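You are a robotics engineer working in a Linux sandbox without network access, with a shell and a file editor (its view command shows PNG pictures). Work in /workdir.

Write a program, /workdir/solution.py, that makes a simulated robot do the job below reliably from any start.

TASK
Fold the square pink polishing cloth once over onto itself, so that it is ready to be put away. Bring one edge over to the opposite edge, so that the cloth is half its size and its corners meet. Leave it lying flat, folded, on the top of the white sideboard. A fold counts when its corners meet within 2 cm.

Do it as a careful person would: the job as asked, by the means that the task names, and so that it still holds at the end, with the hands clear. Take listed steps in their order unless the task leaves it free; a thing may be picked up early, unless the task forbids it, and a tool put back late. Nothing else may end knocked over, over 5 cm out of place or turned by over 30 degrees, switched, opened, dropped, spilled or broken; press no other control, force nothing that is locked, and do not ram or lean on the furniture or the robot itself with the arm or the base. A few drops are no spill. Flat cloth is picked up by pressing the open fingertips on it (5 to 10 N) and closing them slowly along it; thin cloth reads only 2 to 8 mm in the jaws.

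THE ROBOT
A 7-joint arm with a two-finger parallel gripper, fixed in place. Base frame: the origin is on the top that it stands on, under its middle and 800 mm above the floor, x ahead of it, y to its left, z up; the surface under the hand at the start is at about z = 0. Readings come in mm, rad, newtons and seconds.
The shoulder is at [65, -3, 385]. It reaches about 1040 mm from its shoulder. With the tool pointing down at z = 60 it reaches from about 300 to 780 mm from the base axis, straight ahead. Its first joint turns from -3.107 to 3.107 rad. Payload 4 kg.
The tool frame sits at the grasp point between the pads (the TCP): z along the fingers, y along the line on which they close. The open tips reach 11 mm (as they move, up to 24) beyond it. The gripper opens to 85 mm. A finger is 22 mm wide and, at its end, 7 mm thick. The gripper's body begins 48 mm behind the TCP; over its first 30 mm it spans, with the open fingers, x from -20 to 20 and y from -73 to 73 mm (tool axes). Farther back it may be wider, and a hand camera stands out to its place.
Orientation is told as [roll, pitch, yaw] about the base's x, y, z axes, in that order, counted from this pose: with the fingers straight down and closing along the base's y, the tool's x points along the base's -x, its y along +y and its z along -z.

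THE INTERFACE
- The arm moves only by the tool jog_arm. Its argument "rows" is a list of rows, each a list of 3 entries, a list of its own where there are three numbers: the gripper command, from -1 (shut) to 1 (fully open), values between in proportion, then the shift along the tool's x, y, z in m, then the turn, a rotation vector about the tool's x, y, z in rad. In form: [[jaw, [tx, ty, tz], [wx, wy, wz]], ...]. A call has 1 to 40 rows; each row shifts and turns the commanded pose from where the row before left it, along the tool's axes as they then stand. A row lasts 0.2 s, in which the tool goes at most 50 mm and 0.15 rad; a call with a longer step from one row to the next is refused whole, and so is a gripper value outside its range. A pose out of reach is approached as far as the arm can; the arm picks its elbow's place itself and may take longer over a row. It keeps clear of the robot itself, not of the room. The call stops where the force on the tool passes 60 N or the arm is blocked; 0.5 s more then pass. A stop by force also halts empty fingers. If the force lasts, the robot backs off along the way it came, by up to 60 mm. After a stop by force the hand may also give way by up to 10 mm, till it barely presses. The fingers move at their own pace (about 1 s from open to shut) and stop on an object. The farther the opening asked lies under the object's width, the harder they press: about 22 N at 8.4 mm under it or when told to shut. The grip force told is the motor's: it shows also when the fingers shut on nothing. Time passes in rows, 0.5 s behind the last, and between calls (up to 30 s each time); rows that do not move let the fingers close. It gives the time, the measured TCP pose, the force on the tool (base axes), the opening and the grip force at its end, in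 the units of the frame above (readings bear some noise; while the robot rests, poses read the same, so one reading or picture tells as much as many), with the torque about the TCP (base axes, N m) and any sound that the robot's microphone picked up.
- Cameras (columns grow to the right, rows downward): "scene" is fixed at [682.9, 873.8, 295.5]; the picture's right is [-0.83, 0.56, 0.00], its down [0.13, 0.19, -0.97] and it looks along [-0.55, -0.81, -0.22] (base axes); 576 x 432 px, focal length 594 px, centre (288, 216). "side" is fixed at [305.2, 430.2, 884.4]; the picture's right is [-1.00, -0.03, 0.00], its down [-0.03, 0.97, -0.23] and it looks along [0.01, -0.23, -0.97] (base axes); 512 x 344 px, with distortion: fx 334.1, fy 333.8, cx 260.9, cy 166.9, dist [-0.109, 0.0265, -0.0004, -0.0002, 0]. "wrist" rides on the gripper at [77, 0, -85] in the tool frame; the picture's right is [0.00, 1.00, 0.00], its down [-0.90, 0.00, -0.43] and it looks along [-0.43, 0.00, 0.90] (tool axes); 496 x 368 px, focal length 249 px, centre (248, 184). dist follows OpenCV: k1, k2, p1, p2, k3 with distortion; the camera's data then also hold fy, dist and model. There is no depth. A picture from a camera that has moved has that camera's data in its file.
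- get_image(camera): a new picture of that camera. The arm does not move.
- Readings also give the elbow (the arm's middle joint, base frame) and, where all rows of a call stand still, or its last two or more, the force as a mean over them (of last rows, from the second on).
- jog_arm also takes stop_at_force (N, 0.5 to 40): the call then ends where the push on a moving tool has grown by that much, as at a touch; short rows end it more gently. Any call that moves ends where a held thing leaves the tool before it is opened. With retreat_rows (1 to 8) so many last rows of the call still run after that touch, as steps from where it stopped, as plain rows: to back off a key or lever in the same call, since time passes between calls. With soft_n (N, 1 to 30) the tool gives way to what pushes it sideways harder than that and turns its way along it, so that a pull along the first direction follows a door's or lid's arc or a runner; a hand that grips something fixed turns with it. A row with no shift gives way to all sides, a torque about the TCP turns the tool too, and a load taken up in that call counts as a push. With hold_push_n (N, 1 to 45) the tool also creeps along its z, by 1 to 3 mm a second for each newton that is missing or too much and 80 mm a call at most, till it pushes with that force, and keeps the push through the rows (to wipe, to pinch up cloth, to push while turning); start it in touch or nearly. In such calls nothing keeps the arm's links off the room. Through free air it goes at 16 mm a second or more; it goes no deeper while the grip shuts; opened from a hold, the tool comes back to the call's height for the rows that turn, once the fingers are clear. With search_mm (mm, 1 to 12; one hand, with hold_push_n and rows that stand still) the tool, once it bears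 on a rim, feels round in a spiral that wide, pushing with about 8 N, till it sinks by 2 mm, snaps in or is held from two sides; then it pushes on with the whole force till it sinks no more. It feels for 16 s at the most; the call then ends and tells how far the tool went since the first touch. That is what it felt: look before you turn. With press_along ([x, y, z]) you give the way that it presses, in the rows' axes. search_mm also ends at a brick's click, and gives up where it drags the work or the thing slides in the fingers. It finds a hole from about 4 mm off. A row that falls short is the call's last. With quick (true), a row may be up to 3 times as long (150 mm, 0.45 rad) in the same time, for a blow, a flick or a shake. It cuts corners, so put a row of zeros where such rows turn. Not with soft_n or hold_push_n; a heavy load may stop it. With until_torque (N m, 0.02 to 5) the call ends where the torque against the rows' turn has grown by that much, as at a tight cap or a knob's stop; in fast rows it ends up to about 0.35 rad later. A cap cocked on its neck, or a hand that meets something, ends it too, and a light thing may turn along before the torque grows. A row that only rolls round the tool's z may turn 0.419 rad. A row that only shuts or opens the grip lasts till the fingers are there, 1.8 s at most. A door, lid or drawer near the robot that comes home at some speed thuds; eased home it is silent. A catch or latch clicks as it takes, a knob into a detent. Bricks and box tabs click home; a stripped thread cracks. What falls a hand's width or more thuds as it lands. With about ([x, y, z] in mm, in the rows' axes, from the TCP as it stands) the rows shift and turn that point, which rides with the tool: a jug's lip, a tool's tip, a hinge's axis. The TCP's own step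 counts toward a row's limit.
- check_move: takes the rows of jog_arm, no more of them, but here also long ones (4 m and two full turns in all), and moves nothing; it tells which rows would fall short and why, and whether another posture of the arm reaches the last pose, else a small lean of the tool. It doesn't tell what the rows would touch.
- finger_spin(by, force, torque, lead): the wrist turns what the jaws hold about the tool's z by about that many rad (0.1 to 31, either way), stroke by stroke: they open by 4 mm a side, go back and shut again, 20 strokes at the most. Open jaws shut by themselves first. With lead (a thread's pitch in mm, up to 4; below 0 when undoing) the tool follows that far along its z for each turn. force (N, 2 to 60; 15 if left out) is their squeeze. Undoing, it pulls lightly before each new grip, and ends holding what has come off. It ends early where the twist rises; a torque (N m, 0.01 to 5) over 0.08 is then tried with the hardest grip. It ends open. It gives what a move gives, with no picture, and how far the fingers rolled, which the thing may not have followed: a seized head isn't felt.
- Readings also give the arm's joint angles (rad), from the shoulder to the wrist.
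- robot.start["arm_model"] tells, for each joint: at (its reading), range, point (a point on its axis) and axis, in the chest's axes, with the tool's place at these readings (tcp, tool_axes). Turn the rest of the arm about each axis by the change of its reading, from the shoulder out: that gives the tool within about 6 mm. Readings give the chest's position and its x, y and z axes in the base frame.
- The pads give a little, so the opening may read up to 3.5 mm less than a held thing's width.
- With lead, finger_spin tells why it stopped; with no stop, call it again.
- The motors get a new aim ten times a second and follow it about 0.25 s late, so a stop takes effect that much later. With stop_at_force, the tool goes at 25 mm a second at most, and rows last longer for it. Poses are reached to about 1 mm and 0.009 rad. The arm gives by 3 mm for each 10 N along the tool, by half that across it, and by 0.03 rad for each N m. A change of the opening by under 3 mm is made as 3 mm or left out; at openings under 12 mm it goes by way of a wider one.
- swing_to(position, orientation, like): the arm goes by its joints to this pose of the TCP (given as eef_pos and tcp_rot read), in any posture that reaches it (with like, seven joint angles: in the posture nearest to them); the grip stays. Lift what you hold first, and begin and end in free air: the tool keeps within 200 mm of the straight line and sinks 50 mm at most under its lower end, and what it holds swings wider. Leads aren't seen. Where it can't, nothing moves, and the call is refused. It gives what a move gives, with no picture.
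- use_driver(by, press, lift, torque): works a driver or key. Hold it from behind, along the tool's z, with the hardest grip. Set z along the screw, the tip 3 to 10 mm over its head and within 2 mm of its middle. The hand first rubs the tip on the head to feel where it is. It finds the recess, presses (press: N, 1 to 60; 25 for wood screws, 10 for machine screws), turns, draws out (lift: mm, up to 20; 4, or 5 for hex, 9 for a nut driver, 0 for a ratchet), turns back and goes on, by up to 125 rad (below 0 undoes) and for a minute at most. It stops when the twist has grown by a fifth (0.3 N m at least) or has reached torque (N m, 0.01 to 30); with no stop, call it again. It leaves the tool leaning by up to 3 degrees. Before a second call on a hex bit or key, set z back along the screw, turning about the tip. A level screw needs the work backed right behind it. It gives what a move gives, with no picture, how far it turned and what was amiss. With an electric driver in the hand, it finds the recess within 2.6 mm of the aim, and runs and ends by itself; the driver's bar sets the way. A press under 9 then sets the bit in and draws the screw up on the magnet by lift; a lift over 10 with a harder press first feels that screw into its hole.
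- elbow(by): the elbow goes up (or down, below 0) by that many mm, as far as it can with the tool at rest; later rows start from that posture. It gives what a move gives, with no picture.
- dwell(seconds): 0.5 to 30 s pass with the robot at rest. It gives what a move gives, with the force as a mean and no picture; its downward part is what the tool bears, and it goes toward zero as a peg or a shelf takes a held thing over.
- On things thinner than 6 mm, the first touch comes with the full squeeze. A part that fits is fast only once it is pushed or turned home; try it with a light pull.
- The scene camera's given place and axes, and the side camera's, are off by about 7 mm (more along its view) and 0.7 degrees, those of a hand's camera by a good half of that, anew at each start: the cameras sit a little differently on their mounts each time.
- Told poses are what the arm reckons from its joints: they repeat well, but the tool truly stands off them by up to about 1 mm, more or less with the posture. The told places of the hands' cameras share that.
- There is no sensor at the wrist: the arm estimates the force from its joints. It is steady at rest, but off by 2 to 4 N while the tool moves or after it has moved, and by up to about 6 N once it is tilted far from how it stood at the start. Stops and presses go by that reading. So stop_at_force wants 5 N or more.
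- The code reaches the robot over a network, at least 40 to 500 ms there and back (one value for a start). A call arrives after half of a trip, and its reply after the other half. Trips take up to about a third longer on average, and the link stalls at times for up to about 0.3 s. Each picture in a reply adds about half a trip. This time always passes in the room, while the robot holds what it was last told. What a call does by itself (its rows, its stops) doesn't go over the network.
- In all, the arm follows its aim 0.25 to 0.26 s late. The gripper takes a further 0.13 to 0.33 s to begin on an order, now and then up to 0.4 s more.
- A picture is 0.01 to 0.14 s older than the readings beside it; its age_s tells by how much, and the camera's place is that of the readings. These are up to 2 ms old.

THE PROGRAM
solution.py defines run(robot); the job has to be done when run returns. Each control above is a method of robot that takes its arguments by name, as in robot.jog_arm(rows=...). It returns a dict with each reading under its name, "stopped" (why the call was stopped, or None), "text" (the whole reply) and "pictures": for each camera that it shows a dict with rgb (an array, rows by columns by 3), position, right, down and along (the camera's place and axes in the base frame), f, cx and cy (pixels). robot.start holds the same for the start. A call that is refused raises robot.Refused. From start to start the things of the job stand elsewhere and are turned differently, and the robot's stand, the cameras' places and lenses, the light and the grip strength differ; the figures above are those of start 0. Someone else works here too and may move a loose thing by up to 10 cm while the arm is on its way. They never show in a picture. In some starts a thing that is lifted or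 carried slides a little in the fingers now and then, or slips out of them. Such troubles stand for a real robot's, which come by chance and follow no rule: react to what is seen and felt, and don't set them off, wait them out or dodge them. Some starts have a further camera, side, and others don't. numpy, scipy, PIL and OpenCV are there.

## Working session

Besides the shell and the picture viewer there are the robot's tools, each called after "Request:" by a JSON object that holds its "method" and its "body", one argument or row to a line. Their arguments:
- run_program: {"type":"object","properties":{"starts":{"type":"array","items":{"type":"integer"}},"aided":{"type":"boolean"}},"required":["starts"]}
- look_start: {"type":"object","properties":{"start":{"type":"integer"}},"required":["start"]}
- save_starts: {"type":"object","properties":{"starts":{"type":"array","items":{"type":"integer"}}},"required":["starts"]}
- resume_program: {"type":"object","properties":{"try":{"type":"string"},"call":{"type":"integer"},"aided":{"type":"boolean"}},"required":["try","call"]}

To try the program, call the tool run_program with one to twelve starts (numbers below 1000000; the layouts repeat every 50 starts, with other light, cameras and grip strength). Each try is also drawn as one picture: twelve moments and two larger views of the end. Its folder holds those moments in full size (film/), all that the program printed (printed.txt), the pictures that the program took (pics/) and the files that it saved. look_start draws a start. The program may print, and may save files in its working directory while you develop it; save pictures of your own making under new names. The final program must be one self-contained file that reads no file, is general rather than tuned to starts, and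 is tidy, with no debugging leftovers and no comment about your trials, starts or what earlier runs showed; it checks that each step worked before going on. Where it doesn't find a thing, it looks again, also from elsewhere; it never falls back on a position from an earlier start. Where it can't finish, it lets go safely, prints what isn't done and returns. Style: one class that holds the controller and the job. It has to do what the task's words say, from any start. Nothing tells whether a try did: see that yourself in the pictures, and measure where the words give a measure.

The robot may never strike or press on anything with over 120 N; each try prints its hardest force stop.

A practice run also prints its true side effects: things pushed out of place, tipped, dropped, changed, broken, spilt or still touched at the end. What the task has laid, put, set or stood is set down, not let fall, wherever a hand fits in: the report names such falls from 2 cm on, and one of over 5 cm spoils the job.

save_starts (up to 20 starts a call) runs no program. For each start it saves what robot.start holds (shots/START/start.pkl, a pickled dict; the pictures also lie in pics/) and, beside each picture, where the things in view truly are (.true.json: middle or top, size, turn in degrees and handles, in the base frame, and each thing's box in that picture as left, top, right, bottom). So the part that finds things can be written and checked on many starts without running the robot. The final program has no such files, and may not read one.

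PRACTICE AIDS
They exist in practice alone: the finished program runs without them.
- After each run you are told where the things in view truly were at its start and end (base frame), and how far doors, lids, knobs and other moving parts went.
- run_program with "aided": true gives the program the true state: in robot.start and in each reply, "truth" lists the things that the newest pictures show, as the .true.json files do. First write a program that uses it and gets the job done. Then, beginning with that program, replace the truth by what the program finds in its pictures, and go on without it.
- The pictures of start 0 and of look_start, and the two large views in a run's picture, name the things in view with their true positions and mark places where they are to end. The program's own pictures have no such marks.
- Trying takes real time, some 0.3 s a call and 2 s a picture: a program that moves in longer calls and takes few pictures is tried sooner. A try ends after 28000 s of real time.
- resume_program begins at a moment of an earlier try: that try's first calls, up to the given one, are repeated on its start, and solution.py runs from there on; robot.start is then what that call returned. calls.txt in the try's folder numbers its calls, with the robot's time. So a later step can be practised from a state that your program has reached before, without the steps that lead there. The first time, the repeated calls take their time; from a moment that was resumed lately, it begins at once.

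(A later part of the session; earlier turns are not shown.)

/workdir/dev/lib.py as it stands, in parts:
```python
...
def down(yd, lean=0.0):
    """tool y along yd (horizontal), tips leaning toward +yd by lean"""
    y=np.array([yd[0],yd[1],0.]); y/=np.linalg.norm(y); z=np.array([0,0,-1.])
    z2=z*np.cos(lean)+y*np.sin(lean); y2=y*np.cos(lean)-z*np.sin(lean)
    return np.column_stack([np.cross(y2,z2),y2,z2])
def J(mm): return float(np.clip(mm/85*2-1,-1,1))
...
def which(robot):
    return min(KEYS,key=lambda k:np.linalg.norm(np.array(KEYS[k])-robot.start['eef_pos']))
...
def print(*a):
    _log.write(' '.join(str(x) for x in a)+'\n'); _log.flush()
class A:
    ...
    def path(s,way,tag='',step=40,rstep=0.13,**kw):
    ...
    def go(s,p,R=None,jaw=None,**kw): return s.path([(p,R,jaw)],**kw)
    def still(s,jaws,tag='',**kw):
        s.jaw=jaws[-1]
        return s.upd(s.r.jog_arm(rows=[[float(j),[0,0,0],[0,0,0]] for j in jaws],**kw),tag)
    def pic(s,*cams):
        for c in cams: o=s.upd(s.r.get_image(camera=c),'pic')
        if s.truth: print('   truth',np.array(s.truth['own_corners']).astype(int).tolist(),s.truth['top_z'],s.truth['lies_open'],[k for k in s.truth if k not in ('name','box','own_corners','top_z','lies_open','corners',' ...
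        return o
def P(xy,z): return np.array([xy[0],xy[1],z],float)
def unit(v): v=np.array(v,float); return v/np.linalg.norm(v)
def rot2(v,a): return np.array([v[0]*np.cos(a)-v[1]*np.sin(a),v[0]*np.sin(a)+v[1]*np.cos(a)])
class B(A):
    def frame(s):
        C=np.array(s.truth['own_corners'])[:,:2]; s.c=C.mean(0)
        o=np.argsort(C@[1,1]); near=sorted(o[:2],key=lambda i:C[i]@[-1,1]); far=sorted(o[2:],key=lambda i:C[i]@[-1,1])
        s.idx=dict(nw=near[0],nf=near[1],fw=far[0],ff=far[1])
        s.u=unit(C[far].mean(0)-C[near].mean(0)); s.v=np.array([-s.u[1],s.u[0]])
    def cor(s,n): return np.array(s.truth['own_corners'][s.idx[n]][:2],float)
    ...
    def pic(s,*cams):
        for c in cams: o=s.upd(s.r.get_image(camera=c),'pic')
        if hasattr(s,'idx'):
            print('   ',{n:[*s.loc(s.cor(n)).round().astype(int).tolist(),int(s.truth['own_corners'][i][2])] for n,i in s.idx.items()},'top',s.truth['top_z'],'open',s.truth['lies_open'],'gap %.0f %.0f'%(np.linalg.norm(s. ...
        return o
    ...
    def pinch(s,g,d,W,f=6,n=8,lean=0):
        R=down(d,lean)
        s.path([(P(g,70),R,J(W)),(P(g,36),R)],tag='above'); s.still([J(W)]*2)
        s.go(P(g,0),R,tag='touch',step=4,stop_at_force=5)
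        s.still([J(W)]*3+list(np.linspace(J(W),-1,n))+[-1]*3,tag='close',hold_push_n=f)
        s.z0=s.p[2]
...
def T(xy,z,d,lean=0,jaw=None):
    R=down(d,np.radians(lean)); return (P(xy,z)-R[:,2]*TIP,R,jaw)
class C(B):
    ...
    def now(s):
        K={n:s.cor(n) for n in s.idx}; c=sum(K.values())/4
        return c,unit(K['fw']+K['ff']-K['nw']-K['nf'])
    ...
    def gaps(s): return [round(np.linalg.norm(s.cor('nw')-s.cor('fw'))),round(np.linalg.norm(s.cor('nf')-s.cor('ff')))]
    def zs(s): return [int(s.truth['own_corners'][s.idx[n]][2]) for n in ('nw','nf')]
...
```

```bash
cd /workdir; cat runs/009*/log.txt | grep -E "^RES|stop [^Ns]|blocked|short"
```

```text
 t 2.1 p [431.8, 166.8, 143.5] rot [0.002, -0.019, 0.012] F [0.5, -2.1, -0.4] w 85.2 g 0.1 stop stopped in row 4: the arm was blocked (upper arm on something outside); the commanded pose is now the measured one []
above t 22.7 p [418.2, 418.3, 71.2] rot [-0.002, 0.005, 1.435] F [1.0, -2.1, -0.4] w 30.0 g 0.1 stop stopped in row 7: the arm was blocked (upper arm on something outside); the commanded pose is now the measured one []
touch t 26.5 p [414.7, 434.5, 63.0] rot [-0.021, 0.0, 1.503] F [0.9, -1.5, 0.0] w 30.0 g 0.0 stop stopped in row 7: the arm was blocked; the commanded pose is now the measured one []
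b t 40.6 p [428.0, 424.8, 43.8] rot [-0.119, 0.009, 1.632] F [0.9, -1.1, -0.7] w 0.0 g 21.5 stop stopped in row 13: the arm was blocked (upper arm on something outside); the commanded pose is now the measured one []
 t 43.6 p [437.3, 424.1, 63.4] rot [-0.133, 0.012, 1.653] F [0.2, -1.9, 0.5] w 19.9 g 0.1 stop stopped in row 2: the arm was blocked (upper arm on something outside); the commanded pose is now the measured one []
RES 11 bite 22 w 0.0 gaps [238, 242] [1, 1] after [238, 242] 4.0 1.0
above t 54.3 p [362.7, 384.5, 75.1] rot [-0.007, -0.003, 0.838] F [0.0, -1.1, -1.1] w 46.3 g 0.0 stop stopped in row 2: the arm was blocked (upper arm on something outside); the commanded pose is now the measured one []
touch t 59.7 p [381.3, 376.3, 61.0] rot [-0.021, -0.019, 0.871] F [0.5, -0.7, -0.4] w 34.3 g 0.1 stop stopped in row 12: the arm was blocked (upper arm on something outside); the commanded pose is now the measured one []
b t 72.8 p [425.6, 330.6, 40.6] rot [-0.101, -0.007, 0.848] F [-1.0, -0.4, 0.4] w 0.0 g 22.0 stop stopped in row 14: the arm was blocked (upper arm on something outside); the commanded pose is now the measured one []
 t 75.6 p [422.3, 332.2, 51.4] rot [-0.099, -0.004, 0.864] F [-0.4, -1.4, 0.0] w 19.9 g 0.1 stop stopped in row 2: the arm was blocked (upper arm on something outside); the commanded pose is now the measured one []
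RES 11 bite 26 w 0.0 gaps [241, 242] [1, 1] after [241, 242] 3.0 1.0
above t 76.9 p [417.9, 334.7, 53.3] rot [-0.092, 0.0, 0.88] F [0.9, -0.5, 1.7] w 26.9 g 0.2 stop stopped in row 2: the arm was blocked (upper arm on something outside); the commanded pose is now the measured one []
touch t 80.3 p [420.0, 343.6, 53.1] rot [-0.08, -0.021, 0.897] F [0.3, -1.1, -0.2] w 26.9 g 0.0 stop stopped in row 5: the arm was blocked (upper arm on something outside); the commanded pose is now the measured one []
b t 94.1 p [419.8, 350.7, 49.6] rot [-0.03, -0.028, 0.899] F [-2.6, 4.5, 2.7] w 0.0 g 22.2 stop stopped in row 15: the arm was blocked (upper arm on something outside); the commanded pose is now the measured one []
 t 96.9 p [413.3, 345.2, 50.0] rot [-0.031, -0.009, 0.922] F [1.5, -1.3, 0.1] w 19.9 g 0.1 stop stopped in row 2: the arm was blocked; the commanded pose is now the measured one []
RES 11 bite 19 w 0.0 gaps [242, 241] [1, 1] after [242, 241] 3.0 1.0
above t 98.2 p [409.3, 345.9, 50.4] rot [-0.024, -0.004, 0.918] F [0.6, -0.3, -0.8] w 37.9 g 0.1 stop stopped in row 2: the arm was blocked (upper arm on something outside); the commanded pose is now the measured one []
touch t 101.2 p [415.8, 346.3, 46.5] rot [-0.029, -0.019, 0.911] F [1.5, -0.1, -0.9] w 37.9 g 0.1 stop stopped in row 7: the arm was blocked (upper arm on something outside); the commanded pose is now the measured one []
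b t 120.9 p [433.6, 318.1, 40.6] rot [-0.079, -0.002, 0.824] F [-0.2, -1.8, -1.0] w 0.0 g 20.4 stop stopped in row 14: the arm was blocked (upper arm on something outside); the commanded pose is now the measured one []
RES 11 bite 30 w 0.0 gaps [241, 242] [1, 1] after [241, 242] 7.0 1.0
above t 134.2 p [409.1, 343.6, 72.7] rot [-0.004, 0.0, 0.838] F [-1.8, -0.7, -1.3] w 29.5 g 0.0 stop stopped in row 4: the arm was blocked (upper arm on something outside); the commanded pose is now the measured one []
touch t 139.4 p [429.8, 332.3, 27.3] rot [-0.01, -0.016, 0.845] F [-0.1, -0.6, 0.7] w 29.5 g 0.0 stop stopped in row 17: the arm was blocked (upper arm on something outside); the commanded pose is now the measured one []
b t 158.4 p [430.6, 321.7, 39.3] rot [-0.031, 0.004, 0.846] F [2.3, -3.8, -1.4] w 1.7 g 26.3 stop stopped in row 15: the arm was blocked (upper arm on something outside); the commanded pose is now the measured one []
 t 161.5 p [425.0, 323.2, 51.2] rot [-0.028, 0.016, 0.853] F [0.8, -1.5, 0.2] w 19.7 g 0.1 stop stopped in row 2: the arm was blocked (upper arm on something outside); the commanded pose is now the measured one []
RES 11 bite 22 w 1.7 gaps [172, 226] [9, 1] after [241, 240] 15.0 1.0
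above t 162.9 p [418.2, 325.1, 52.5] rot [-0.016, 0.014, 0.858] F [0.8, -0.5, -0.8] w 33.6 g 0.1 stop stopped in row 2: the arm was blocked (upper arm on something outside); the commanded pose is now the measured one []
touch t 166.0 p [427.4, 326.1, 46.8] rot [-0.021, -0.012, 0.85] F [1.3, -0.1, 0.1] w 33.6 g 0.0 stop stopped in row 7: the arm was blocked (upper arm on something outside); the commanded pose is now the measured one []
b t 178.9 p [439.7, 299.8, 39.4] rot [-0.066, 0.002, 0.766] F [1.5, -2.9, 0.0] w 1.7 g 26.6 stop stopped in row 15: the arm was blocked (upper arm on something outside); the commanded pose is now the measured one []
 t 182.5 p [432.5, 304.0, 47.7] rot [-0.054, 0.007, 0.792] F [0.3, -1.2, 0.1] w 19.7 g 0.1 stop stopped in row 2: the arm was blocked; the commanded pose is now the measured one []
RES 11 bite 26 w 4.3 gaps [225, 220] [1, 1] after [241, 239] 21.0 0.95
b t 31.0 p [443.1, 244.1, 39.3] rot [0.049, 0.0, 0.833] F [-0.2, 0.6, 1.9] w 2.1 g 12.6 stop stopped in row 17: the arm was blocked (upper arm on something outside); the commanded pose is now the measured one []
 t 33.8 p [430.4, 254.8, 75.8] rot [0.051, 0.0, 0.863] F [1.5, 1.2, -0.4] w 20.0 g 0.0 stop stopped in row 2: the arm was blocked; the commanded pose is now the measured one []
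RES 15 bite 22 w 2.1 gaps [227, 195] [27, 36] after [242, 241] 14.0 1.0
b t 49.5 p [452.8, 235.9, 38.0] rot [0.004, 0.005, 0.838] F [2.8, 1.2, -2.5] w 1.6 g 30.1 stop stopped in row 16: the arm was blocked (upper arm on something outside); the commanded pose is now the measured one []
RES 15 bite 26 w 1.6 gaps [228, 219] [24, 30] after [242, 239] 16.0 0.99
b t 75.8 p [442.9, 249.1, 38.7] rot [0.032, 0.005, 0.855] F [0.7, 2.7, -0.3] w 1.6 g 30.9 stop stopped in row 16: the arm was blocked (upper arm on something outside); the commanded pose is now the measured one []
 t 79.4 p [443.1, 246.4, 73.1] rot [0.025, 0.007, 0.855] F [-0.5, 2.6, -1.0] w 19.5 g 0.0 stop stopped in row 2: the arm was blocked; the commanded pose is now the measured one []
RES 15 bite 19 w 1.6 gaps [228, 219] [26, 27] after [241, 241] 16.0 0.99
b t 95.5 p [454.4, 240.1, 39.1] rot [0.005, 0.004, 0.85] F [0.6, 1.6, -0.5] w 2.1 g 31.2 stop stopped in row 16: the arm was blocked (upper arm on something outside); the commanded pose is now the measured one []
RES 15 bite 30 w 1.6 gaps [226, 175] [13, 29] after [241, 239] 20.0 0.98
b t 123.2 p [441.3, 248.7, 40.1] rot [0.037, -0.003, 0.846] F [1.2, 5.1, -0.5] w 1.6 g 31.1 stop stopped in row 16: the arm was blocked (upper arm on something outside); the commanded pose is now the measured one []
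 t 126.8 p [441.7, 244.4, 70.5] rot [0.031, -0.007, 0.84] F [0.7, 1.9, -0.9] w 19.5 g 0.1 stop stopped in row 2: the arm was blocked (upper arm on something outside); the commanded pose is now the measured one []
RES 15 bite 22 w 1.6 gaps [231, 208] [14, 32] after [241, 239] 17.0 0.99
above t 128.1 p [459.0, 233.4, 52.5] rot [-0.003, -0.004, 0.824] F [0.1, 1.2, -0.8] w 33.5 g 0.1 stop stopped in row 2: the arm was blocked; the commanded pose is now the measured one []
b t 143.1 p [455.4, 232.4, 39.2] rot [-0.002, 0.002, 0.831] F [1.4, 1.5, 0.6] w 1.6 g 30.4 stop stopped in row 16: the arm was blocked (upper arm on something outside); the commanded pose is now the measured one []
RES 15 bite 26 w 1.6 gaps [229, 207] [9, 32] after [242, 240] 17.0 0.98
 t 2.0 p [378.3, 48.3, 144.5] rot [0.0, -0.016, 0.009] F [-0.6, -0.3, -0.2] w 85.3 g 0.1 stop stopped in row 3: the arm was blocked (upper arm on something outside); the commanded pose is now the measured one []
above t 26.4 p [456.2, 383.4, 72.7] rot [0.002, 0.012, 1.438] F [-1.5, -1.7, 1.2] w 36.0 g 0.1 stop stopped in row 6: the arm was blocked (upper arm on something outside); the commanded pose is now the measured one []
touch t 30.2 p [447.1, 401.2, 77.5] rot [-0.023, -0.002, 1.47] F [-0.5, -0.4, 1.7] w 29.9 g 0.1 stop stopped in row 3: the arm was blocked (upper arm on something outside); the commanded pose is now the measured one []
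RES 19 bite 22 w 0.0 gaps [226, 242] [1, 1] after [226, 242] 3.0 1.0
RES 19 bite 26 w 1.7 gaps [193, 122] [10, 3] after [238, 242] 10.0 1.0
RES 19 bite 19 w 1.7 gaps [217, 130] [1, 7] after [239, 241] 10.0 1.0
RES 19 bite 30 w 1.7 gaps [196, 124] [8, 8] after [240, 241] 10.0 1.0
RES 19 bite 22 w 1.7 gaps [212, 132] [3, 7] after [239, 241] 10.0 1.0
RES 19 bite 26 w 1.7 gaps [208, 132] [1, 12] after [238, 240] 11.0 1.0
b t 33.1 p [513.3, 312.4, 37.3] rot [0.051, 0.004, 0.831] F [0.7, -0.2, -0.3] w 1.9 g 13.2 stop stopped in row 17: the arm was blocked (upper arm on something outside); the commanded pose is now the measured one []
RES 9 bite 22 w 1.9 gaps [222, 213] [10, 25] after [241, 241] 12.0 1.0
above t 38.1 p [529.1, 309.0, 63.6] rot [-0.009, -0.024, 0.81] F [0.9, 0.3, -0.4] w 34.1 g 0.1 stop stopped in row 2: the arm was blocked (upper arm on something outside); the commanded pose is now the measured one []
b t 56.5 p [521.5, 309.4, 39.0] rot [0.03, -0.007, 0.813] F [-2.9, 7.1, 1.7] w 1.6 g 41.7 stop stopped in row 16: the arm was blocked (upper arm on something outside); the commanded pose is now the measured one []
RES 9 bite 26 w 1.6 gaps [191, 191] [2, 1] after [240, 240] 11.0 1.0
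b t 84.9 p [511.3, 318.2, 39.2] rot [0.033, -0.005, 0.85] F [-3.1, 4.5, 0.0] w 1.6 g 41.9 stop stopped in row 16: the arm was blocked (upper arm on something outside); the commanded pose is now the measured one []
 t 88.8 p [508.6, 314.3, 69.4] rot [0.032, 0.002, 0.85] F [0.7, 0.6, -0.8] w 19.5 g 0.0 stop stopped in row 2: the arm was blocked; the commanded pose is now the measured one []
RES 9 bite 19 w 1.6 gaps [185, 200] [1, 5] after [239, 238] 12.0 0.99
b t 112.5 p [522.2, 312.8, 40.5] rot [0.012, -0.002, 0.855] F [0.6, -0.1, 0.0] w 1.9 g 4.6 stop stopped in row 16: the arm was blocked (upper arm on something outside); the commanded pose is now the measured one []
RES 9 bite 30 w 2.5 gaps [187, 190] [2, 1] after [239, 240] 10.0 1.0
above t 116.6 p [536.9, 309.5, 70.5] rot [-0.009, -0.014, 0.86] F [-0.6, -0.1, -1.1] w 30.1 g 0.0 stop stopped in row 2: the arm was blocked (upper arm on something outside); the commanded pose is now the measured one []
b t 144.1 p [529.5, 310.8, 41.6] rot [-0.003, 0.0, 0.878] F [-1.0, 2.4, 0.2] w 1.6 g 42.1 stop stopped in row 16: the arm was blocked (upper arm on something outside); the commanded pose is now the measured one []
 t 148.4 p [530.0, 309.2, 58.0] rot [-0.004, -0.003, 0.885] F [-0.2, -0.6, 0.0] w 19.5 g 0.0 stop stopped in row 1: the arm was blocked; the commanded pose is now the measured one []
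RES 9 bite 22 w 1.6 gaps [190, 193] [9, 1] after [236, 239] 12.0 0.99
b t 178.7 p [508.6, 322.2, 39.7] rot [0.033, -0.003, 0.841] F [-0.1, 3.0, 0.7] w 1.6 g 41.7 stop stopped in row 16: the arm was blocked (upper arm on something outside); the commanded pose is now the measured one []
 t 182.1 p [506.5, 321.2, 54.7] rot [0.035, -0.008, 0.843] F [1.4, 0.2, 1.1] w 19.5 g 0.1 stop stopped in row 1: the arm was blocked; the commanded pose is now the measured one []
RES 9 bite 26 w 3.1 gaps [188, 190] [1, 1] after [238, 237] 12.0 1.0
```

```bash
cd /workdir; head -14 runs/009_start15/log.txt | cut -c1-170; head -5 runs/009_start15/calls.txt | cut -c1-200; python3 - <<'E'
import cv2,glob,numpy as np,pickle
fs=sorted(glob.glob('runs/009_start15/film/*'))[1:4]+sorted(glob.glob('runs/009_start11/film/*'))[1:4]
ims=[cv2.resize(cv2.imread(f),(480,360)) for f in fs]
cv2.imwrite('pics/m.png',np.vstack([np.hstack(ims[:3]),np.hstack(ims[3:])]))
for s in range(20):
    d=pickle.load(open(f'shots/{s}/start.pkl','rb')); f=lambda p:np.round([p[0]*.707+p[1]*.707,-p[0]*.707+p[1]*.707,p[2]])
    import json
    top=[t for c in ('wrist','side','scene') for t in json.load(open(f'shots/{s}/pics/000_{c}.true.json'))['things'] if t['name']=='sideboard top'][0]['top']
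    print(s,'tcp',f(d['eef_pos']),'elbow',f(d['elbow']),'back edge v',f(top)[1]-204,d['joint angles'])
E
```

```text
start t 0.0 p [432.2, 259.8, 251.8] rot [0.0, 0.0, 0.0] F [0.0, 0.0, 0.0] w 85.3 g 0.0 stop None ['scene', 'wrist', 'side']
 t 3.4 p [402.4, 277.9, 26.6] rot [0.0, -0.002, 0.81] F [0.8, 0.1, 1.9] w 70.5 g 0.1 stop None []
 t 4.4 p [402.1, 277.7, 26.6] rot [-0.002, -0.002, 0.81] F [0.8, 0.1, 1.7] w 70.5 g 0.0 stop None []
 t 5.9 p [402.4, 277.6, 17.5] rot [0.0, -0.002, 0.81] F [1.1, 1.2, 2.3] w 70.5 g 0.7 stop stopped in row 5: the force on the tool changed by as much as was asked; the com
drag t 8.2 p [351.1, 325.8, 17.1] rot [-0.002, -0.002, 0.817] F [2.0, 2.0, 4.6] w 70.7 g 0.6 stop None []
 t 9.2 p [351.0, 324.9, 78.3] rot [-0.002, -0.002, 0.815] F [1.6, 0.7, -0.3] w 70.5 g 0.1 stop None []
    {'nw': [-119, -120, 1], 'nf': [-121, 119, 1], 'fw': [123, -120, 1], 'ff': [121, 119, 1]} top 2.0 open 1.0 gap 242 242
above t 10.7 p [439.3, 245.2, 35.3] rot [0.003, 0.004, 0.825] F [1.6, 0.5, -0.7] w 30.4 g 0.1 stop None []
 t 11.7 p [438.8, 245.0, 35.2] rot [0.0, 0.003, 0.825] F [1.9, 0.4, -0.8] w 30.4 g 0.0 stop None []
touch t 13.2 p [438.9, 244.7, 24.5] rot [0.002, 0.003, 0.825] F [1.3, 1.1, 2.2] w 30.4 g 0.0 stop stopped in row 5: the force on the tool changed by as much as was asked;
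close t 22.4 p [439.0, 245.0, 25.0] rot [0.0, 0.0, 0.822] F [1.6, 2.4, 5.7] w 2.1 g 13.4 stop None []
    {'nw': [-133, -117, 1], 'nf': [-135, 115, 1], 'fw': [109, -121, 1], 'ff': [105, 118, 1]} top 8.0 open 1.0 gap 242 241
c t 26.1 p [368.1, 308.5, 30.3] rot [-0.696, 0.004, 0.822] F [1.5, 2.3, 1.0] w 2.1 g 13.1 stop None []
    {'nw': [-114, -76, 27], 'nf': [-89, 102, 36], 'fw': [109, -121, 1], 'ff': [105, 118, 1]} top 36.0 open 0.78 gap 227 195
1 3.4 s jog_arm
2 4.4 s jog_arm
3 5.9 s jog_arm
4 8.2 s jog_arm
5 9.2 s jog_arm
0 tcp [404. 125. 256.] elbow [202.  -0. 772.] back edge v -278.0 [1.08, 0.407, -0.18, 1.89, 0.094, 0.852, 1.834]
1 tcp [455. -30. 186.] elbow [263. -57. 743.] back edge v -278.0 [0.745, 0.553, -0.094, 1.929, 0.08, 0.663, 2.253]
2 tcp [524. 156. 233.] elbow [293.  29. 715.] back edge v -278.0 [1.086, 0.672, -0.147, 1.492, 0.11, 0.986, 1.88]
3 tcp [355. 238. 229.] elbow [210.  63. 756.] back edge v -228.0 [1.374, 0.494, -0.195, 1.855, 0.127, 0.805, 1.504]
4 tcp [506. 222. 236.] elbow [281.  77. 710.] back edge v -278.0 [1.269, 0.686, -0.052, 1.44, 0.04, 1.016, 1.812]
5 tcp [476. 262. 199.] elbow [288.  95. 698.] back edge v -228.0 [1.318, 0.735, -0.131, 1.491, 0.11, 0.922, 1.66]
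6 tcp [488. 238. 260.] elbow [267.  76. 721.] back edge v -278.0 [1.292, 0.646, -0.089, 1.433, 0.061, 1.065, 1.749]
7 tcp [ 307. -205.  123.] elbow [ 207. -217.  731.] back edge v -278.0 [-0.005, 0.611, -0.316, 2.293, 0.609, 0.316, 2.299]
8 tcp [524. 213. 183.] elbow [308.  88. 684.] back edge v -278.0 [1.258, 0.782, -0.019, 1.445, 0.019, 0.915, 1.857]
9 tcp [442. 196. 242.] elbow [245.  45. 744.] back edge v -278.0 [1.22, 0.552, -0.152, 1.686, 0.099, 0.911, 1.731]
10 tcp [333. 294. 194.] elbow [221. 112. 733.] back edge v -278.0 [1.524, 0.597, -0.173, 1.81, 0.143, 0.745, 1.368]
11 tcp [ 417. -186.  203.] elbow [ 211. -171.  749.] back edge v -227.0 [0.159, 0.531, -0.36, 1.944, 0.278, 0.712, 2.459]
12 tcp [393. 267. 203.] elbow [243.  93. 729.] back edge v -278.0 [1.403, 0.618, -0.155, 1.721, 0.124, 0.813, 1.527]
13 tcp [ 307. -204.  124.] elbow [ 206. -216.  731.] back edge v -278.0 [-0.005, 0.611, -0.316, 2.295, 0.609, 0.316, 2.3]
14 tcp [352. 302. 246.] elbow [208.  97. 746.] back edge v -278.0 [1.508, 0.543, -0.168, 1.689, 0.11, 0.916, 1.422]
15 tcp [ 489. -122.  252.] elbow [ 236. -132.  748.] back edge v -278.0 [0.379, 0.536, -0.337, 1.707, 0.211, 0.932, 2.344]
16 tcp [467. 277. 222.] elbow [276.  98. 705.] back edge v -278.0 [1.347, 0.707, -0.136, 1.461, 0.106, 0.983, 1.63]
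17 tcp [436. 228. 234.] elbow [250.  63. 736.] back edge v -278.0 [1.278, 0.586, -0.164, 1.653, 0.115, 0.911, 1.658]
18 tcp [ 294. -235.  250.] elbow [  69. -195.  776.] back edge v -278.0 [-0.562, 0.389, -0.887, 2.129, 0.422, 0.803, 2.555]
19 tcp [ 297. -230.  183.] elbow [ 128. -219.  757.] back edge v -278.0 [-0.3, 0.492, -0.588, 2.224, 0.517, 0.559, 2.463]
```

View /workdir/pics/m.png

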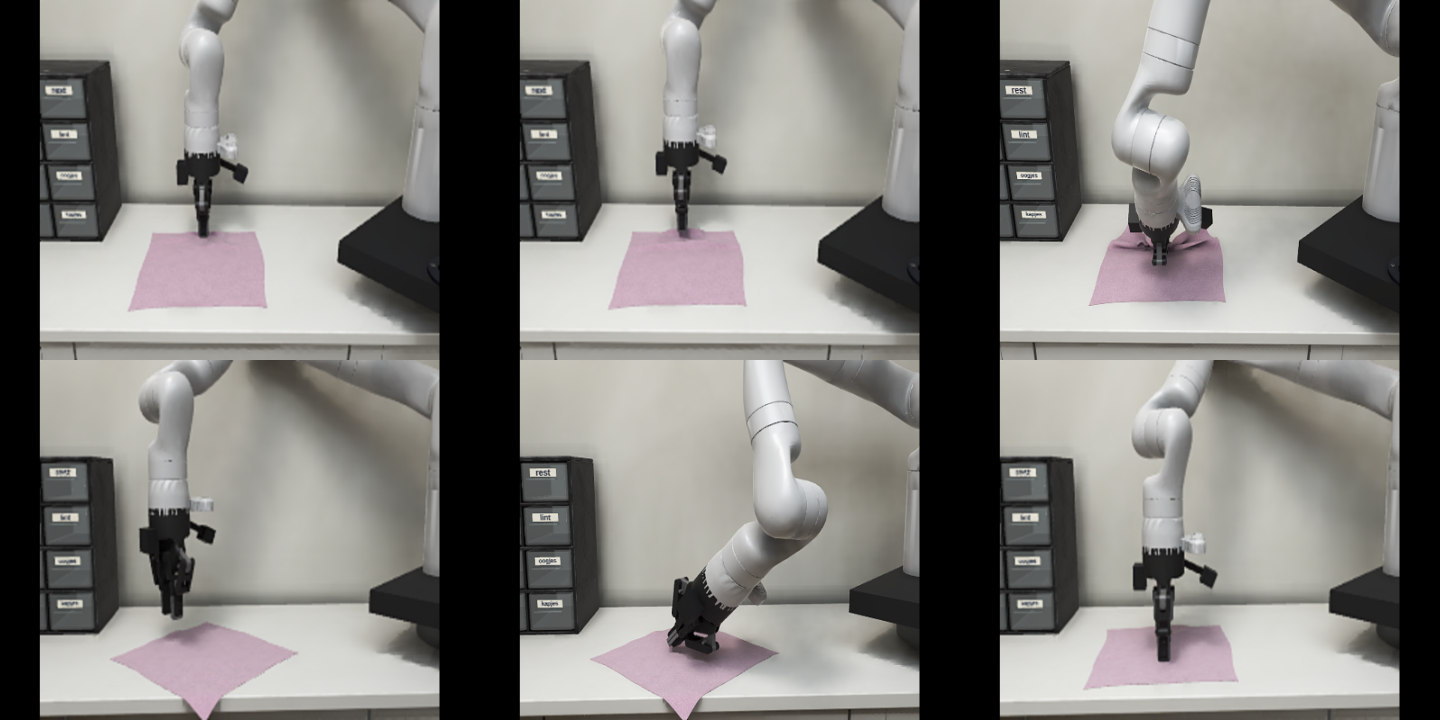

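```bash
cd /workdir; python3 - <<'E'
import cv2,glob,numpy as np,os
rows=[]
for st in (15,9,19):
    fs=sorted(glob.glob(f'runs/009_start{st}/pics/*.png'))[3:]
    sel=[]
    for i in range(len(fs)-2):
        if 'wrist' in fs[i] and 'wrist' in fs[i+1] and 'scene' in fs[i+2]: sel+=fs[i:i+3]
    sel=sel[3:9] if st!=15 else sel[:6]
    rows.append(np.hstack([cv2.resize(cv2.imread(f)[190:400,110:390] if 'scene' in f else cv2.imread(f),(320,240)) for f in sel]))
cv2.imwrite('pics/m.png',np.vstack(rows))
E
```

```text
(no output)
```

View /workdir/pics/m.png

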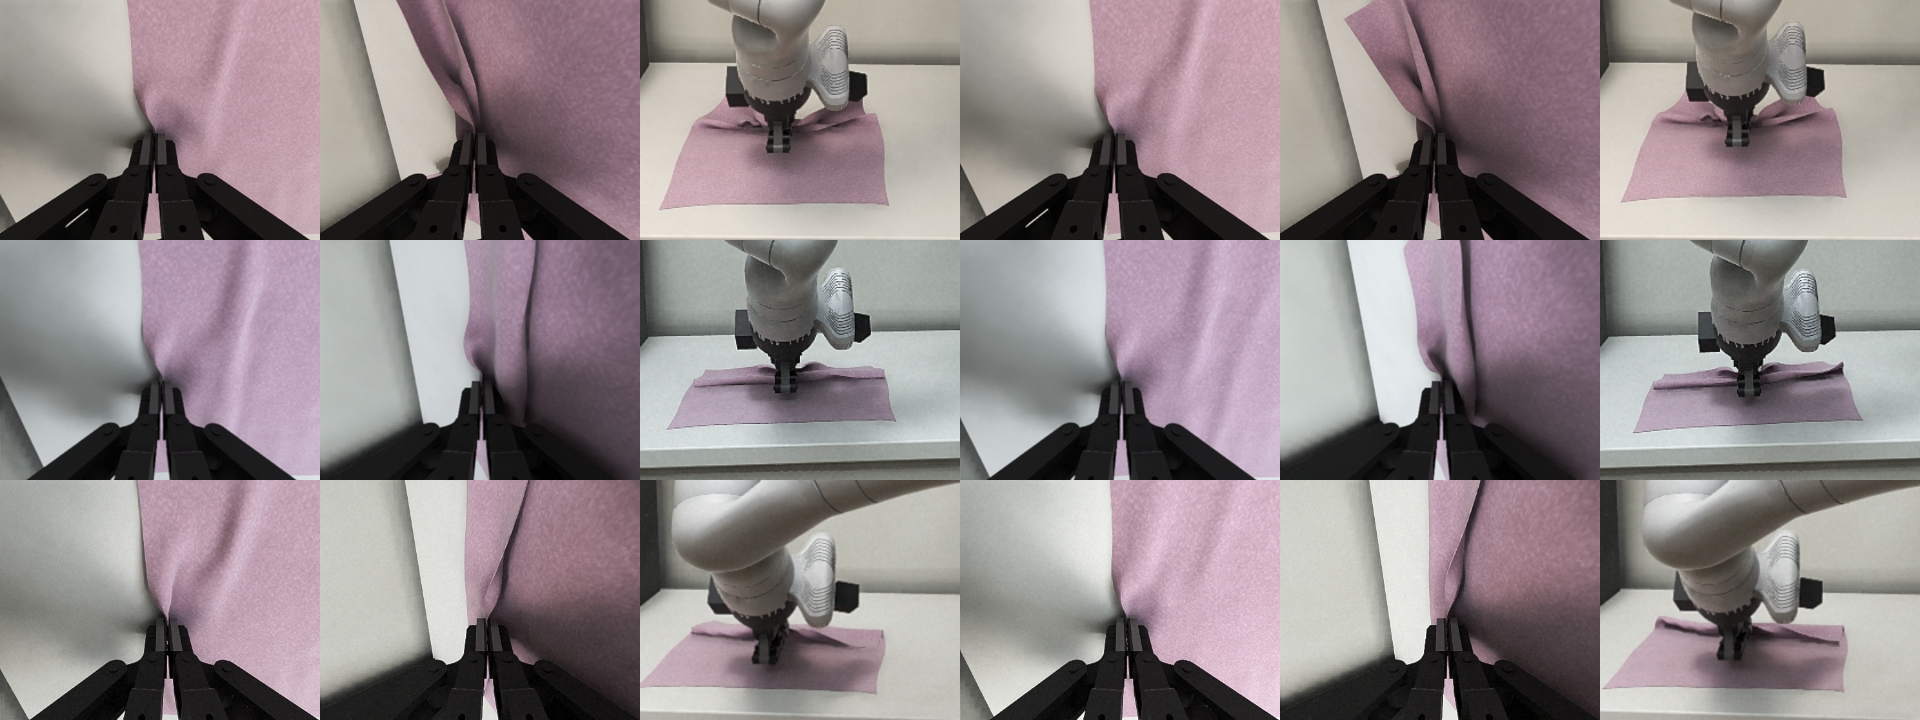

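```bash
cd /workdir; cat >> dev/lib.py <<'E'
BULGE={frozenset((1,2)):7.5,frozenset((2,3)):7.5,frozenset((3,0)):1.3,frozenset((0,1)):-5}
class H(C):
    """flip study; edge = own corner pair that is turned toward the robot"""
    def upd(s,o,tag=''):
        o=A.upd(s,o,tag)
        if 'elbow' in o:
            e=o['elbow']; print('      elbow v %.0f z %.0f'%((e[1]-e[0])*.707,e[2]),o['joint angles'])
            if o['stopped'] and 'blocked' in o['stopped']: raise SystemExit('blocked')
        return o
    def setup(s,edge):
        s.frame(); s.u=unit([1,1]); s.v=unit([-1,1]); s.home=s.u*500+s.v*(s.c@s.v+55); s.c=s.home
        q1=np.arctan2(s.home[1],s.home[0]); yaw=-np.pi/4
        s.upd(s.r.swing_to(position=[*map(float,s.home),200.],orientation=[0,0,yaw],like=[q1,0.6,0,1.75,0,0.8,np.pi+yaw-q1]),'swing')
        nf,nw=edge; s.idx=dict(nf=nf,nw=nw,fw=(nw+1)%4,ff=(nw+2)%4); s.bulge=BULGE[frozenset(edge)]
        s.drag()
    def drag(s,force=False):
        for _ in range(5):
            c,u=s.now(); err=np.arctan2(u[0]*s.u[1]-u[1]*s.u[0],u@s.u)
            if np.linalg.norm(c-s.home)<32 and abs(err)<0.12 and not force: return
            force=False; err=np.clip(err,-1.6,1.6); d0=rot2(s.u,-max(err,0)); d1=rot2(d0,err)
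            s.path([(P(s.p,70),None),(P(c,70),down(d0),J(70)),(P(c,27),None)]); s.still([J(70)]*2); s.go(P(c,0),step=4,stop_at_force=5)
            e=s.home+s.u*20
            s.path([(P(e,s.p[2]),down(d1))],step=10,rstep=0.08,tag='drag',hold_push_n=5); s.go(P(e,80)); s.pic('wrist')
    def grab(s,bite,extra=8,**kw):
        c,u=s.now(); W=bite+extra
        m0=(s.cor('nf')+s.cor('nw'))/2-s.bulge*u; g=m0+u*(bite-W/2)
        s.pinch(g,u,W,**kw); return g,u
    def trial(s,name,pa,bite=22,extra=8,n=4,f=6,step=8,rstep=0.13,quick=False):
        s.drag(); g,u=s.grab(bite,extra,n=n,f=f); w=s.last['width']
        s.path([T(g+u*x,h,u,l) for x,h,l in pa],step=step,rstep=rstep,tag='c',**({'quick':True} if quick else {})); s.pic('scene'); G=s.gaps(); Z=s.zs()
        s.path([T(g+u*x,h,u,l) for x,h,l in [(40,22,-20),(0,16,0),(-15,10,20),(-25,6,20)]],step=10,tag='b'); s.still([J(20)]*2); s.go(P(g,80),down(u)); s.pic('scene')
        ok=sum(x<240-pa[-1][0]-12 for x in G)
        print('RES',name,'bite',bite,'n',n,'w',w,'OK',ok,G,Z,'after',s.truth['top_z'],s.truth['lies_open'])
        return ok
PATHS=dict(
 a=[(8,12,-20),(30,14,-40),(80,14,-40)],
 b=[(6,12,-25),(20,14,-50),(80,14,-50)],
 c=[(6,16,-25),(20,22,-55),(55,22,-55),(80,18,-55)],
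 e=[(15,14,-15),(35,16,-35),(50,16,-52),(80,16,-52)],
 f=[(-8,14,0),(0,24,-30),(15,26,-55),(50,22,-55),(80,18,-55)],
 g=[(6,18,-25),(25,28,-60),(55,28,-60),(80,22,-60)],
 h=[(0,20,0),(15,30,-30),(35,30,-55),(55,18,-55),(80,16,-55)],
)
E
cat > dev/e8.py <<'E'
def run(robot):
    a=H(robot); k=which(robot)
    a.setup({15:(1,2),11:(2,3),19:(3,0),9:(0,1)}[k])
    for bite,n in ((22,4),(26,8)):
        for name in PATHS: a.trial(name,PATHS[name],bite=bite,n=n)
E
cat dev/lib.py dev/e8.py > solution.py
```

```text
(no output)
```

Request:
{"method": "run_program", "body": {
  "starts": [15,11,19,9],
  "aided": true
}}

```text
start 15: the program crashed; ended at 33 s after 14 calls; force stops 0; side effects: polish cloth is still touched; picture: runs/010_start15/film.png
truly, at the start (base frame, mm): polishing cloth middle [403.0, 273.0, 1.0], its own corners [[396.0, 448.0, 1.0], [233.0, 274.0, 1.0], [408.0, 107.0, 1.0], [571.0, 282.0, 1.0]], 100% lying open; sideboard top top [370.0, 266.0, 0.0], turned -135.0 degrees; top right findings cabinet drawer middle [664.0, 403.0, 248.0], slid to 0.0 (shut 0.0, open 125.0); second right findings cabinet drawer middle [664.0, 403.0, 175.0], slid to 0.0 (shut 0.0, open 125.0); third right findings cabinet drawer middle [664.0, 403.0, 102.0], slid to 0.0 (shut 0.0, open 125.0); bottom right findings cabinet drawer middle [664.0, 403.0, 29.0], slid to 0.0 (shut 0.0, open 125.0); top third findings cabinet drawer middle [733.0, 472.0, 248.0], slid to 0.0 (shut 0.0, open 125.0); second third findings cabinet drawer middle [733.0, 472.0, 175.0], slid to 0.0 (shut 0.0, open 125.0); third third findings cabinet drawer middle [733.0, 472.0, 102.0], slid to 0.0 (shut 0.0, open 125.0); bottom third findings cabinet drawer middle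 [733.0, 472.0, 29.0], slid to 0.0 (shut 0.0, open 125.0); top sideboard drawer middle [324.0, 313.0, -170.0], slid to 0.0 (shut 0.0, open 308.0)
truly, at the end (base frame, mm): polishing cloth middle [370.0, 324.0, 2.0], its own corners [[370.0, 498.0, 1.0], [202.0, 329.0, 5.0], [365.0, 161.0, 14.0], [537.0, 324.0, 1.0]], 98% lying open; sideboard top top [370.0, 266.0, 0.0], turned -135.0 degrees; top sideboard drawer middle [324.0, 313.0, -170.0], slid to 0.0 (shut 0.0, open 308.0); bottom right findings cabinet drawer middle [664.0, 403.0, 29.0], slid to 0.0 (shut 0.0, open 125.0); third right findings cabinet drawer middle [664.0, 403.0, 102.0], slid to 0.0 (shut 0.0, open 125.0); second right findings cabinet drawer middle [664.0, 403.0, 175.0], slid to 0.0 (shut 0.0, open 125.0)
truly, parts that move: top right findings cabinet drawer slides from 0 (shut) to 125 (open) mm: 0 at the start, 0 to 0 on the way, 0 at the end; second right findings cabinet drawer slides from 0 (shut) to 125 (open) mm: 0 at the start, 0 to 0 on the way, 0 at the end; third right findings cabinet drawer slides from 0 (shut) to 125 (open) mm: 0 at the start, 0 to 0 on the way, 0 at the end; bottom right findings cabinet drawer slides from 0 (shut) to 125 (open) mm: 0 at the start, 0 to 0 on the way, 0 at the end; top third findings cabinet drawer slides from 0 (shut) to 125 (open) mm: 0 at the start, 0 to 0 on the way, 0 at the end; second third findings cabinet drawer slides from 0 (shut) to 125 (open) mm: 0 at the start, 0 to 0 on the way, 0 at the end; third third findings cabinet drawer slides from 0 (shut) to 125 (open) mm: 0 at the start, 0 to 0 on the way, 0 at the end; bottom third findings cabinet drawer slides from 0 (shut) to 125 (open) mm: 0 at the start, 0 to 0 on the way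, 0 at the end
blocked

start 11: the program crashed; ended at 37 s after 14 calls; force stops 0; side effects: polish cloth is still touched; picture: runs/010_start11/film.png
truly, at the start (base frame, mm): polishing cloth middle [403.0, 344.0, 1.0], its own corners [[396.0, 519.0, 1.0], [233.0, 345.0, 1.0], [408.0, 178.0, 1.0], [571.0, 352.0, 1.0]], 100% lying open; sideboard top top [370.0, 337.0, 0.0], turned -135.0 degrees; second right findings cabinet drawer middle [664.0, 474.0, 175.0], slid to 0.0 (shut 0.0, open 125.0); top right findings cabinet drawer middle [664.0, 474.0, 248.0], slid to 0.0 (shut 0.0, open 125.0); third right findings cabinet drawer middle [664.0, 474.0, 102.0], slid to 0.0 (shut 0.0, open 125.0); bottom right findings cabinet drawer middle [664.0, 474.0, 29.0], slid to 0.0 (shut 0.0, open 125.0); top sideboard drawer middle [324.0, 383.0, -170.0], slid to 0.0 (shut 0.0, open 308.0)
truly, at the end (base frame, mm): polishing cloth middle [350.0, 377.0, 2.0], its own corners [[517.0, 378.0, 1.0], [342.0, 540.0, 1.0], [248.0, 430.0, 2.0], [412.0, 281.0, 2.0]], 82% lying open; sideboard top top [370.0, 337.0, 0.0], turned -135.0 degrees; top sideboard drawer middle [324.0, 383.0, -170.0], slid to 0.0 (shut 0.0, open 308.0); bottom right findings cabinet drawer middle [664.0, 474.0, 29.0], slid to 0.0 (shut 0.0, open 125.0); third right findings cabinet drawer middle [664.0, 474.0, 102.0], slid to 0.0 (shut 0.0, open 125.0); second right findings cabinet drawer middle [664.0, 474.0, 175.0], slid to 0.0 (shut 0.0, open 125.0); top right findings cabinet drawer middle [664.0, 474.0, 248.0], slid to 0.0 (shut 0.0, open 125.0)
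truly, parts that move: second right findings cabinet drawer slides from 0 (shut) to 125 (open) mm: 0 at the start, 0 to 0 on the way, 0 at the end; top right findings cabinet drawer slides from 0 (shut) to 125 (open) mm: 0 at the start, 0 to 0 on the way, 0 at the end; third right findings cabinet drawer slides from 0 (shut) to 125 (open) mm: 0 at the start, 0 to 0 on the way, 0 at the end; bottom right findings cabinet drawer slides from 0 (shut) to 125 (open) mm: 0 at the start, 0 to 0 on the way, 0 at the end; top sideboard drawer slides from 0 (shut) to 308 (open) mm: 0 at the start, 0 to 0 on the way, 0 at the end; second third findings cabinet drawer slides from 0 (shut) to 125 (open) mm: 0 at the start, 0 to 0 on the way, 0 at the end; third third findings cabinet drawer slides from 0 (shut) to 125 (open) mm: 0 at the start, 0 to 0 on the way, 0 at the end; bottom third findings cabinet drawer slides from 0 (shut) to 125 (open) mm: 0 at the start, 0 to 0 on the way, 0 at the end
blocked

start 19: the program crashed; ended at 58 s after 20 calls; force stops 0; side effects: polish cloth is still touched; picture: runs/010_start19/film.png
truly, at the start (base frame, mm): polishing cloth middle [439.0, 309.0, 1.0], its own corners [[431.0, 484.0, 1.0], [268.0, 309.0, 1.0], [443.0, 143.0, 1.0], [606.0, 317.0, 1.0]], 100% lying open; sideboard top top [406.0, 301.0, 0.0], turned -135.0 degrees
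truly, at the end (base frame, mm): polishing cloth middle [386.0, 348.0, 3.0], its own corners [[449.0, 259.0, 2.0], [550.0, 331.0, 1.0], [385.0, 508.0, 1.0], [239.0, 329.0, 1.0]], 84% lying open; sideboard top top [406.0, 301.0, 0.0], turned -135.0 degrees; top sideboard drawer middle [359.0, 348.0, -170.0], slid to 0.0 (shut 0.0, open 308.0); bottom right findings cabinet drawer middle [700.0, 438.0, 29.0], slid to 0.0 (shut 0.0, open 125.0); third right findings cabinet drawer middle [700.0, 438.0, 102.0], slid to 0.0 (shut 0.0, open 125.0); second right findings cabinet drawer middle [700.0, 438.0, 175.0], slid to 0.0 (shut 0.0, open 125.0); top right findings cabinet drawer middle [700.0, 438.0, 248.0], slid to 0.0 (shut 0.0, open 125.0)
truly, parts that move: second right findings cabinet drawer slides from 0 (shut) to 125 (open) mm: 0 at the start, 0 to 0 on the way, 0 at the end; top right findings cabinet drawer slides from 0 (shut) to 125 (open) mm: 0 at the start, 0 to 0 on the way, 0 at the end; third right findings cabinet drawer slides from 0 (shut) to 125 (open) mm: 0 at the start, 0 to 0 on the way, 0 at the end; top sideboard drawer slides from 0 (shut) to 308 (open) mm: 0 at the start, 0 to 0 on the way, 0 at the end; bottom right findings cabinet drawer slides from 0 (shut) to 125 (open) mm: 0 at the start, 0 to 0 on the way, 0 at the end; second third findings cabinet drawer slides from 0 (shut) to 125 (open) mm: 0 at the start, 0 to 0 on the way, 0 at the end; top third findings cabinet drawer slides from 0 (shut) to 125 (open) mm: 0 at the start, 0 to 0 on the way, 0 at the end; third third findings cabinet drawer slides from 0 (shut) to 125 (open) mm: 0 at the start, 0 to 0 on the way, 0 at the end
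blocked

start 9: the program ran to its end; ended at 402 s after 183 calls; force stops 0; side effects: none; picture: runs/010_start9/film.png
truly, at the start (base frame, mm): polishing cloth middle [474.0, 344.0, 1.0], its own corners [[467.0, 519.0, 1.0], [304.0, 345.0, 1.0], [479.0, 178.0, 1.0], [642.0, 352.0, 1.0]], 100% lying open; sideboard top top [441.0, 337.0, 0.0], turned -135.0 degrees
truly, at the end (base frame, mm): polishing cloth middle [374.0, 322.0, 2.0], its own corners [[205.0, 322.0, 1.0], [361.0, 161.0, 1.0], [538.0, 316.0, 1.0], [369.0, 486.0, 1.0]], 95% lying open; sideboard top top [441.0, 337.0, 0.0], turned -135.0 degrees; top sideboard drawer middle [394.0, 383.0, -170.0], slid to 0.0 (shut 0.0, open 308.0)
truly, parts that move: top sideboard drawer slides from 0 (shut) to 308 (open) mm: 0 at the start, 0 to 0 on the way, 0 at the end; second right findings cabinet drawer slides from 0 (shut) to 125 (open) mm: 0 at the start, 0 to 0 on the way, 0 at the end; top right findings cabinet drawer slides from 0 (shut) to 125 (open) mm: 0 at the start, 0 to 0 on the way, 0 at the end; third right findings cabinet drawer slides from 0 (shut) to 125 (open) mm: 0 at the start, 0 to 0 on the way, 0 at the end; bottom right findings cabinet drawer slides from 0 (shut) to 125 (open) mm: 0 at the start, 0 to 0 on the way, 0 at the end; bottom third findings cabinet drawer slides from 0 (shut) to 125 (open) mm: 0 at the start, 0 to 0 on the way, 0 at the end; third third findings cabinet drawer slides from 0 (shut) to 125 (open) mm: 0 at the start, 0 to 0 on the way, 0 at the end; second third findings cabinet drawer slides from 0 (shut) to 125 (open) mm: 0 at the start, 0 to 0 on the way, 0 at the end
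```

```bash
cd /workdir; for d in runs/010*; do echo $d; grep -E "^RES|blocked|short" $d/log.txt | cut -c1-150; grep elbow $d/log.txt | awk '{print $3}' | sort -n | sed -n '1,2p;$p' | tr '\n' ' '; done
```

```text
runs/010_start11
b t 36.9 p [323.2, 348.5, 32.5] rot [-0.59, -0.009, -0.759] F [1.9, 0.0, -0.4] w 1.9 g 3.2 stop stopped in row 4: the arm was blocked (upper arm on so
-196 -171 64 runs/010_start15
b t 33.4 p [290.7, 251.9, 40.3] rot [0.351, -0.009, -0.755] F [2.9, 1.0, -0.1] w 2.1 g 5.3 stop stopped in row 14: the arm was blocked (upper arm on s
-221 -132 -44 runs/010_start19
b t 57.6 p [354.3, 313.5, 38.8] rot [-0.474, 0.002, -0.79] F [1.1, -1.0, 0.6] w 2.0 g 8.0 stop stopped in row 5: the arm was blocked (upper arm on som
-241 -219 16 runs/010_start9
RES a bite 22 n 4 w 1.9 OK 1 [193, 110] [4, 4] after 10.0 1.0
RES b bite 22 n 4 w 1.6 OK 1 [193, 108] [6, 2] after 21.0 0.92
RES c bite 22 n 4 w 1.9 OK 1 [164, 108] [1, 7] after 23.0 0.8
RES e bite 22 n 4 w 2.5 OK 1 [150, 90] [1, 17] after 23.0 0.65
RES f bite 22 n 4 w 1.9 OK 2 [133, 103] [1, 16] after 28.0 0.69
RES g bite 22 n 4 w 2.5 OK 2 [120, 68] [1, 14] after 25.0 0.58
RES h bite 22 n 4 w 1.9 OK 1 [141, 177] [7, 3] after 22.0 0.61
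RES a bite 26 n 8 w 2.5 OK 0 [167, 208] [15, 5] after 23.0 0.58
RES b bite 26 n 8 w 4.7 OK 0 [155, 178] [1, 5] after 20.0 0.59
RES c bite 26 n 8 w 3.1 OK 2 [144, 125] [9, 36] after 34.0 0.57
RES e bite 26 n 8 w 5.3 OK 0 [210, 215] [4, 1] after 12.0 0.93
RES f bite 26 n 8 w 1.6 OK 0 [223, 229] [1, 1] after 12.0 0.94
RES g bite 26 n 8 w 1.9 OK 0 [222, 225] [1, 2] after 12.0 0.95
RES h bite 26 n 8 w 3.1 OK 0 [226, 217] [1, 16] after 11.0 0.95
-211 -210 66 
```

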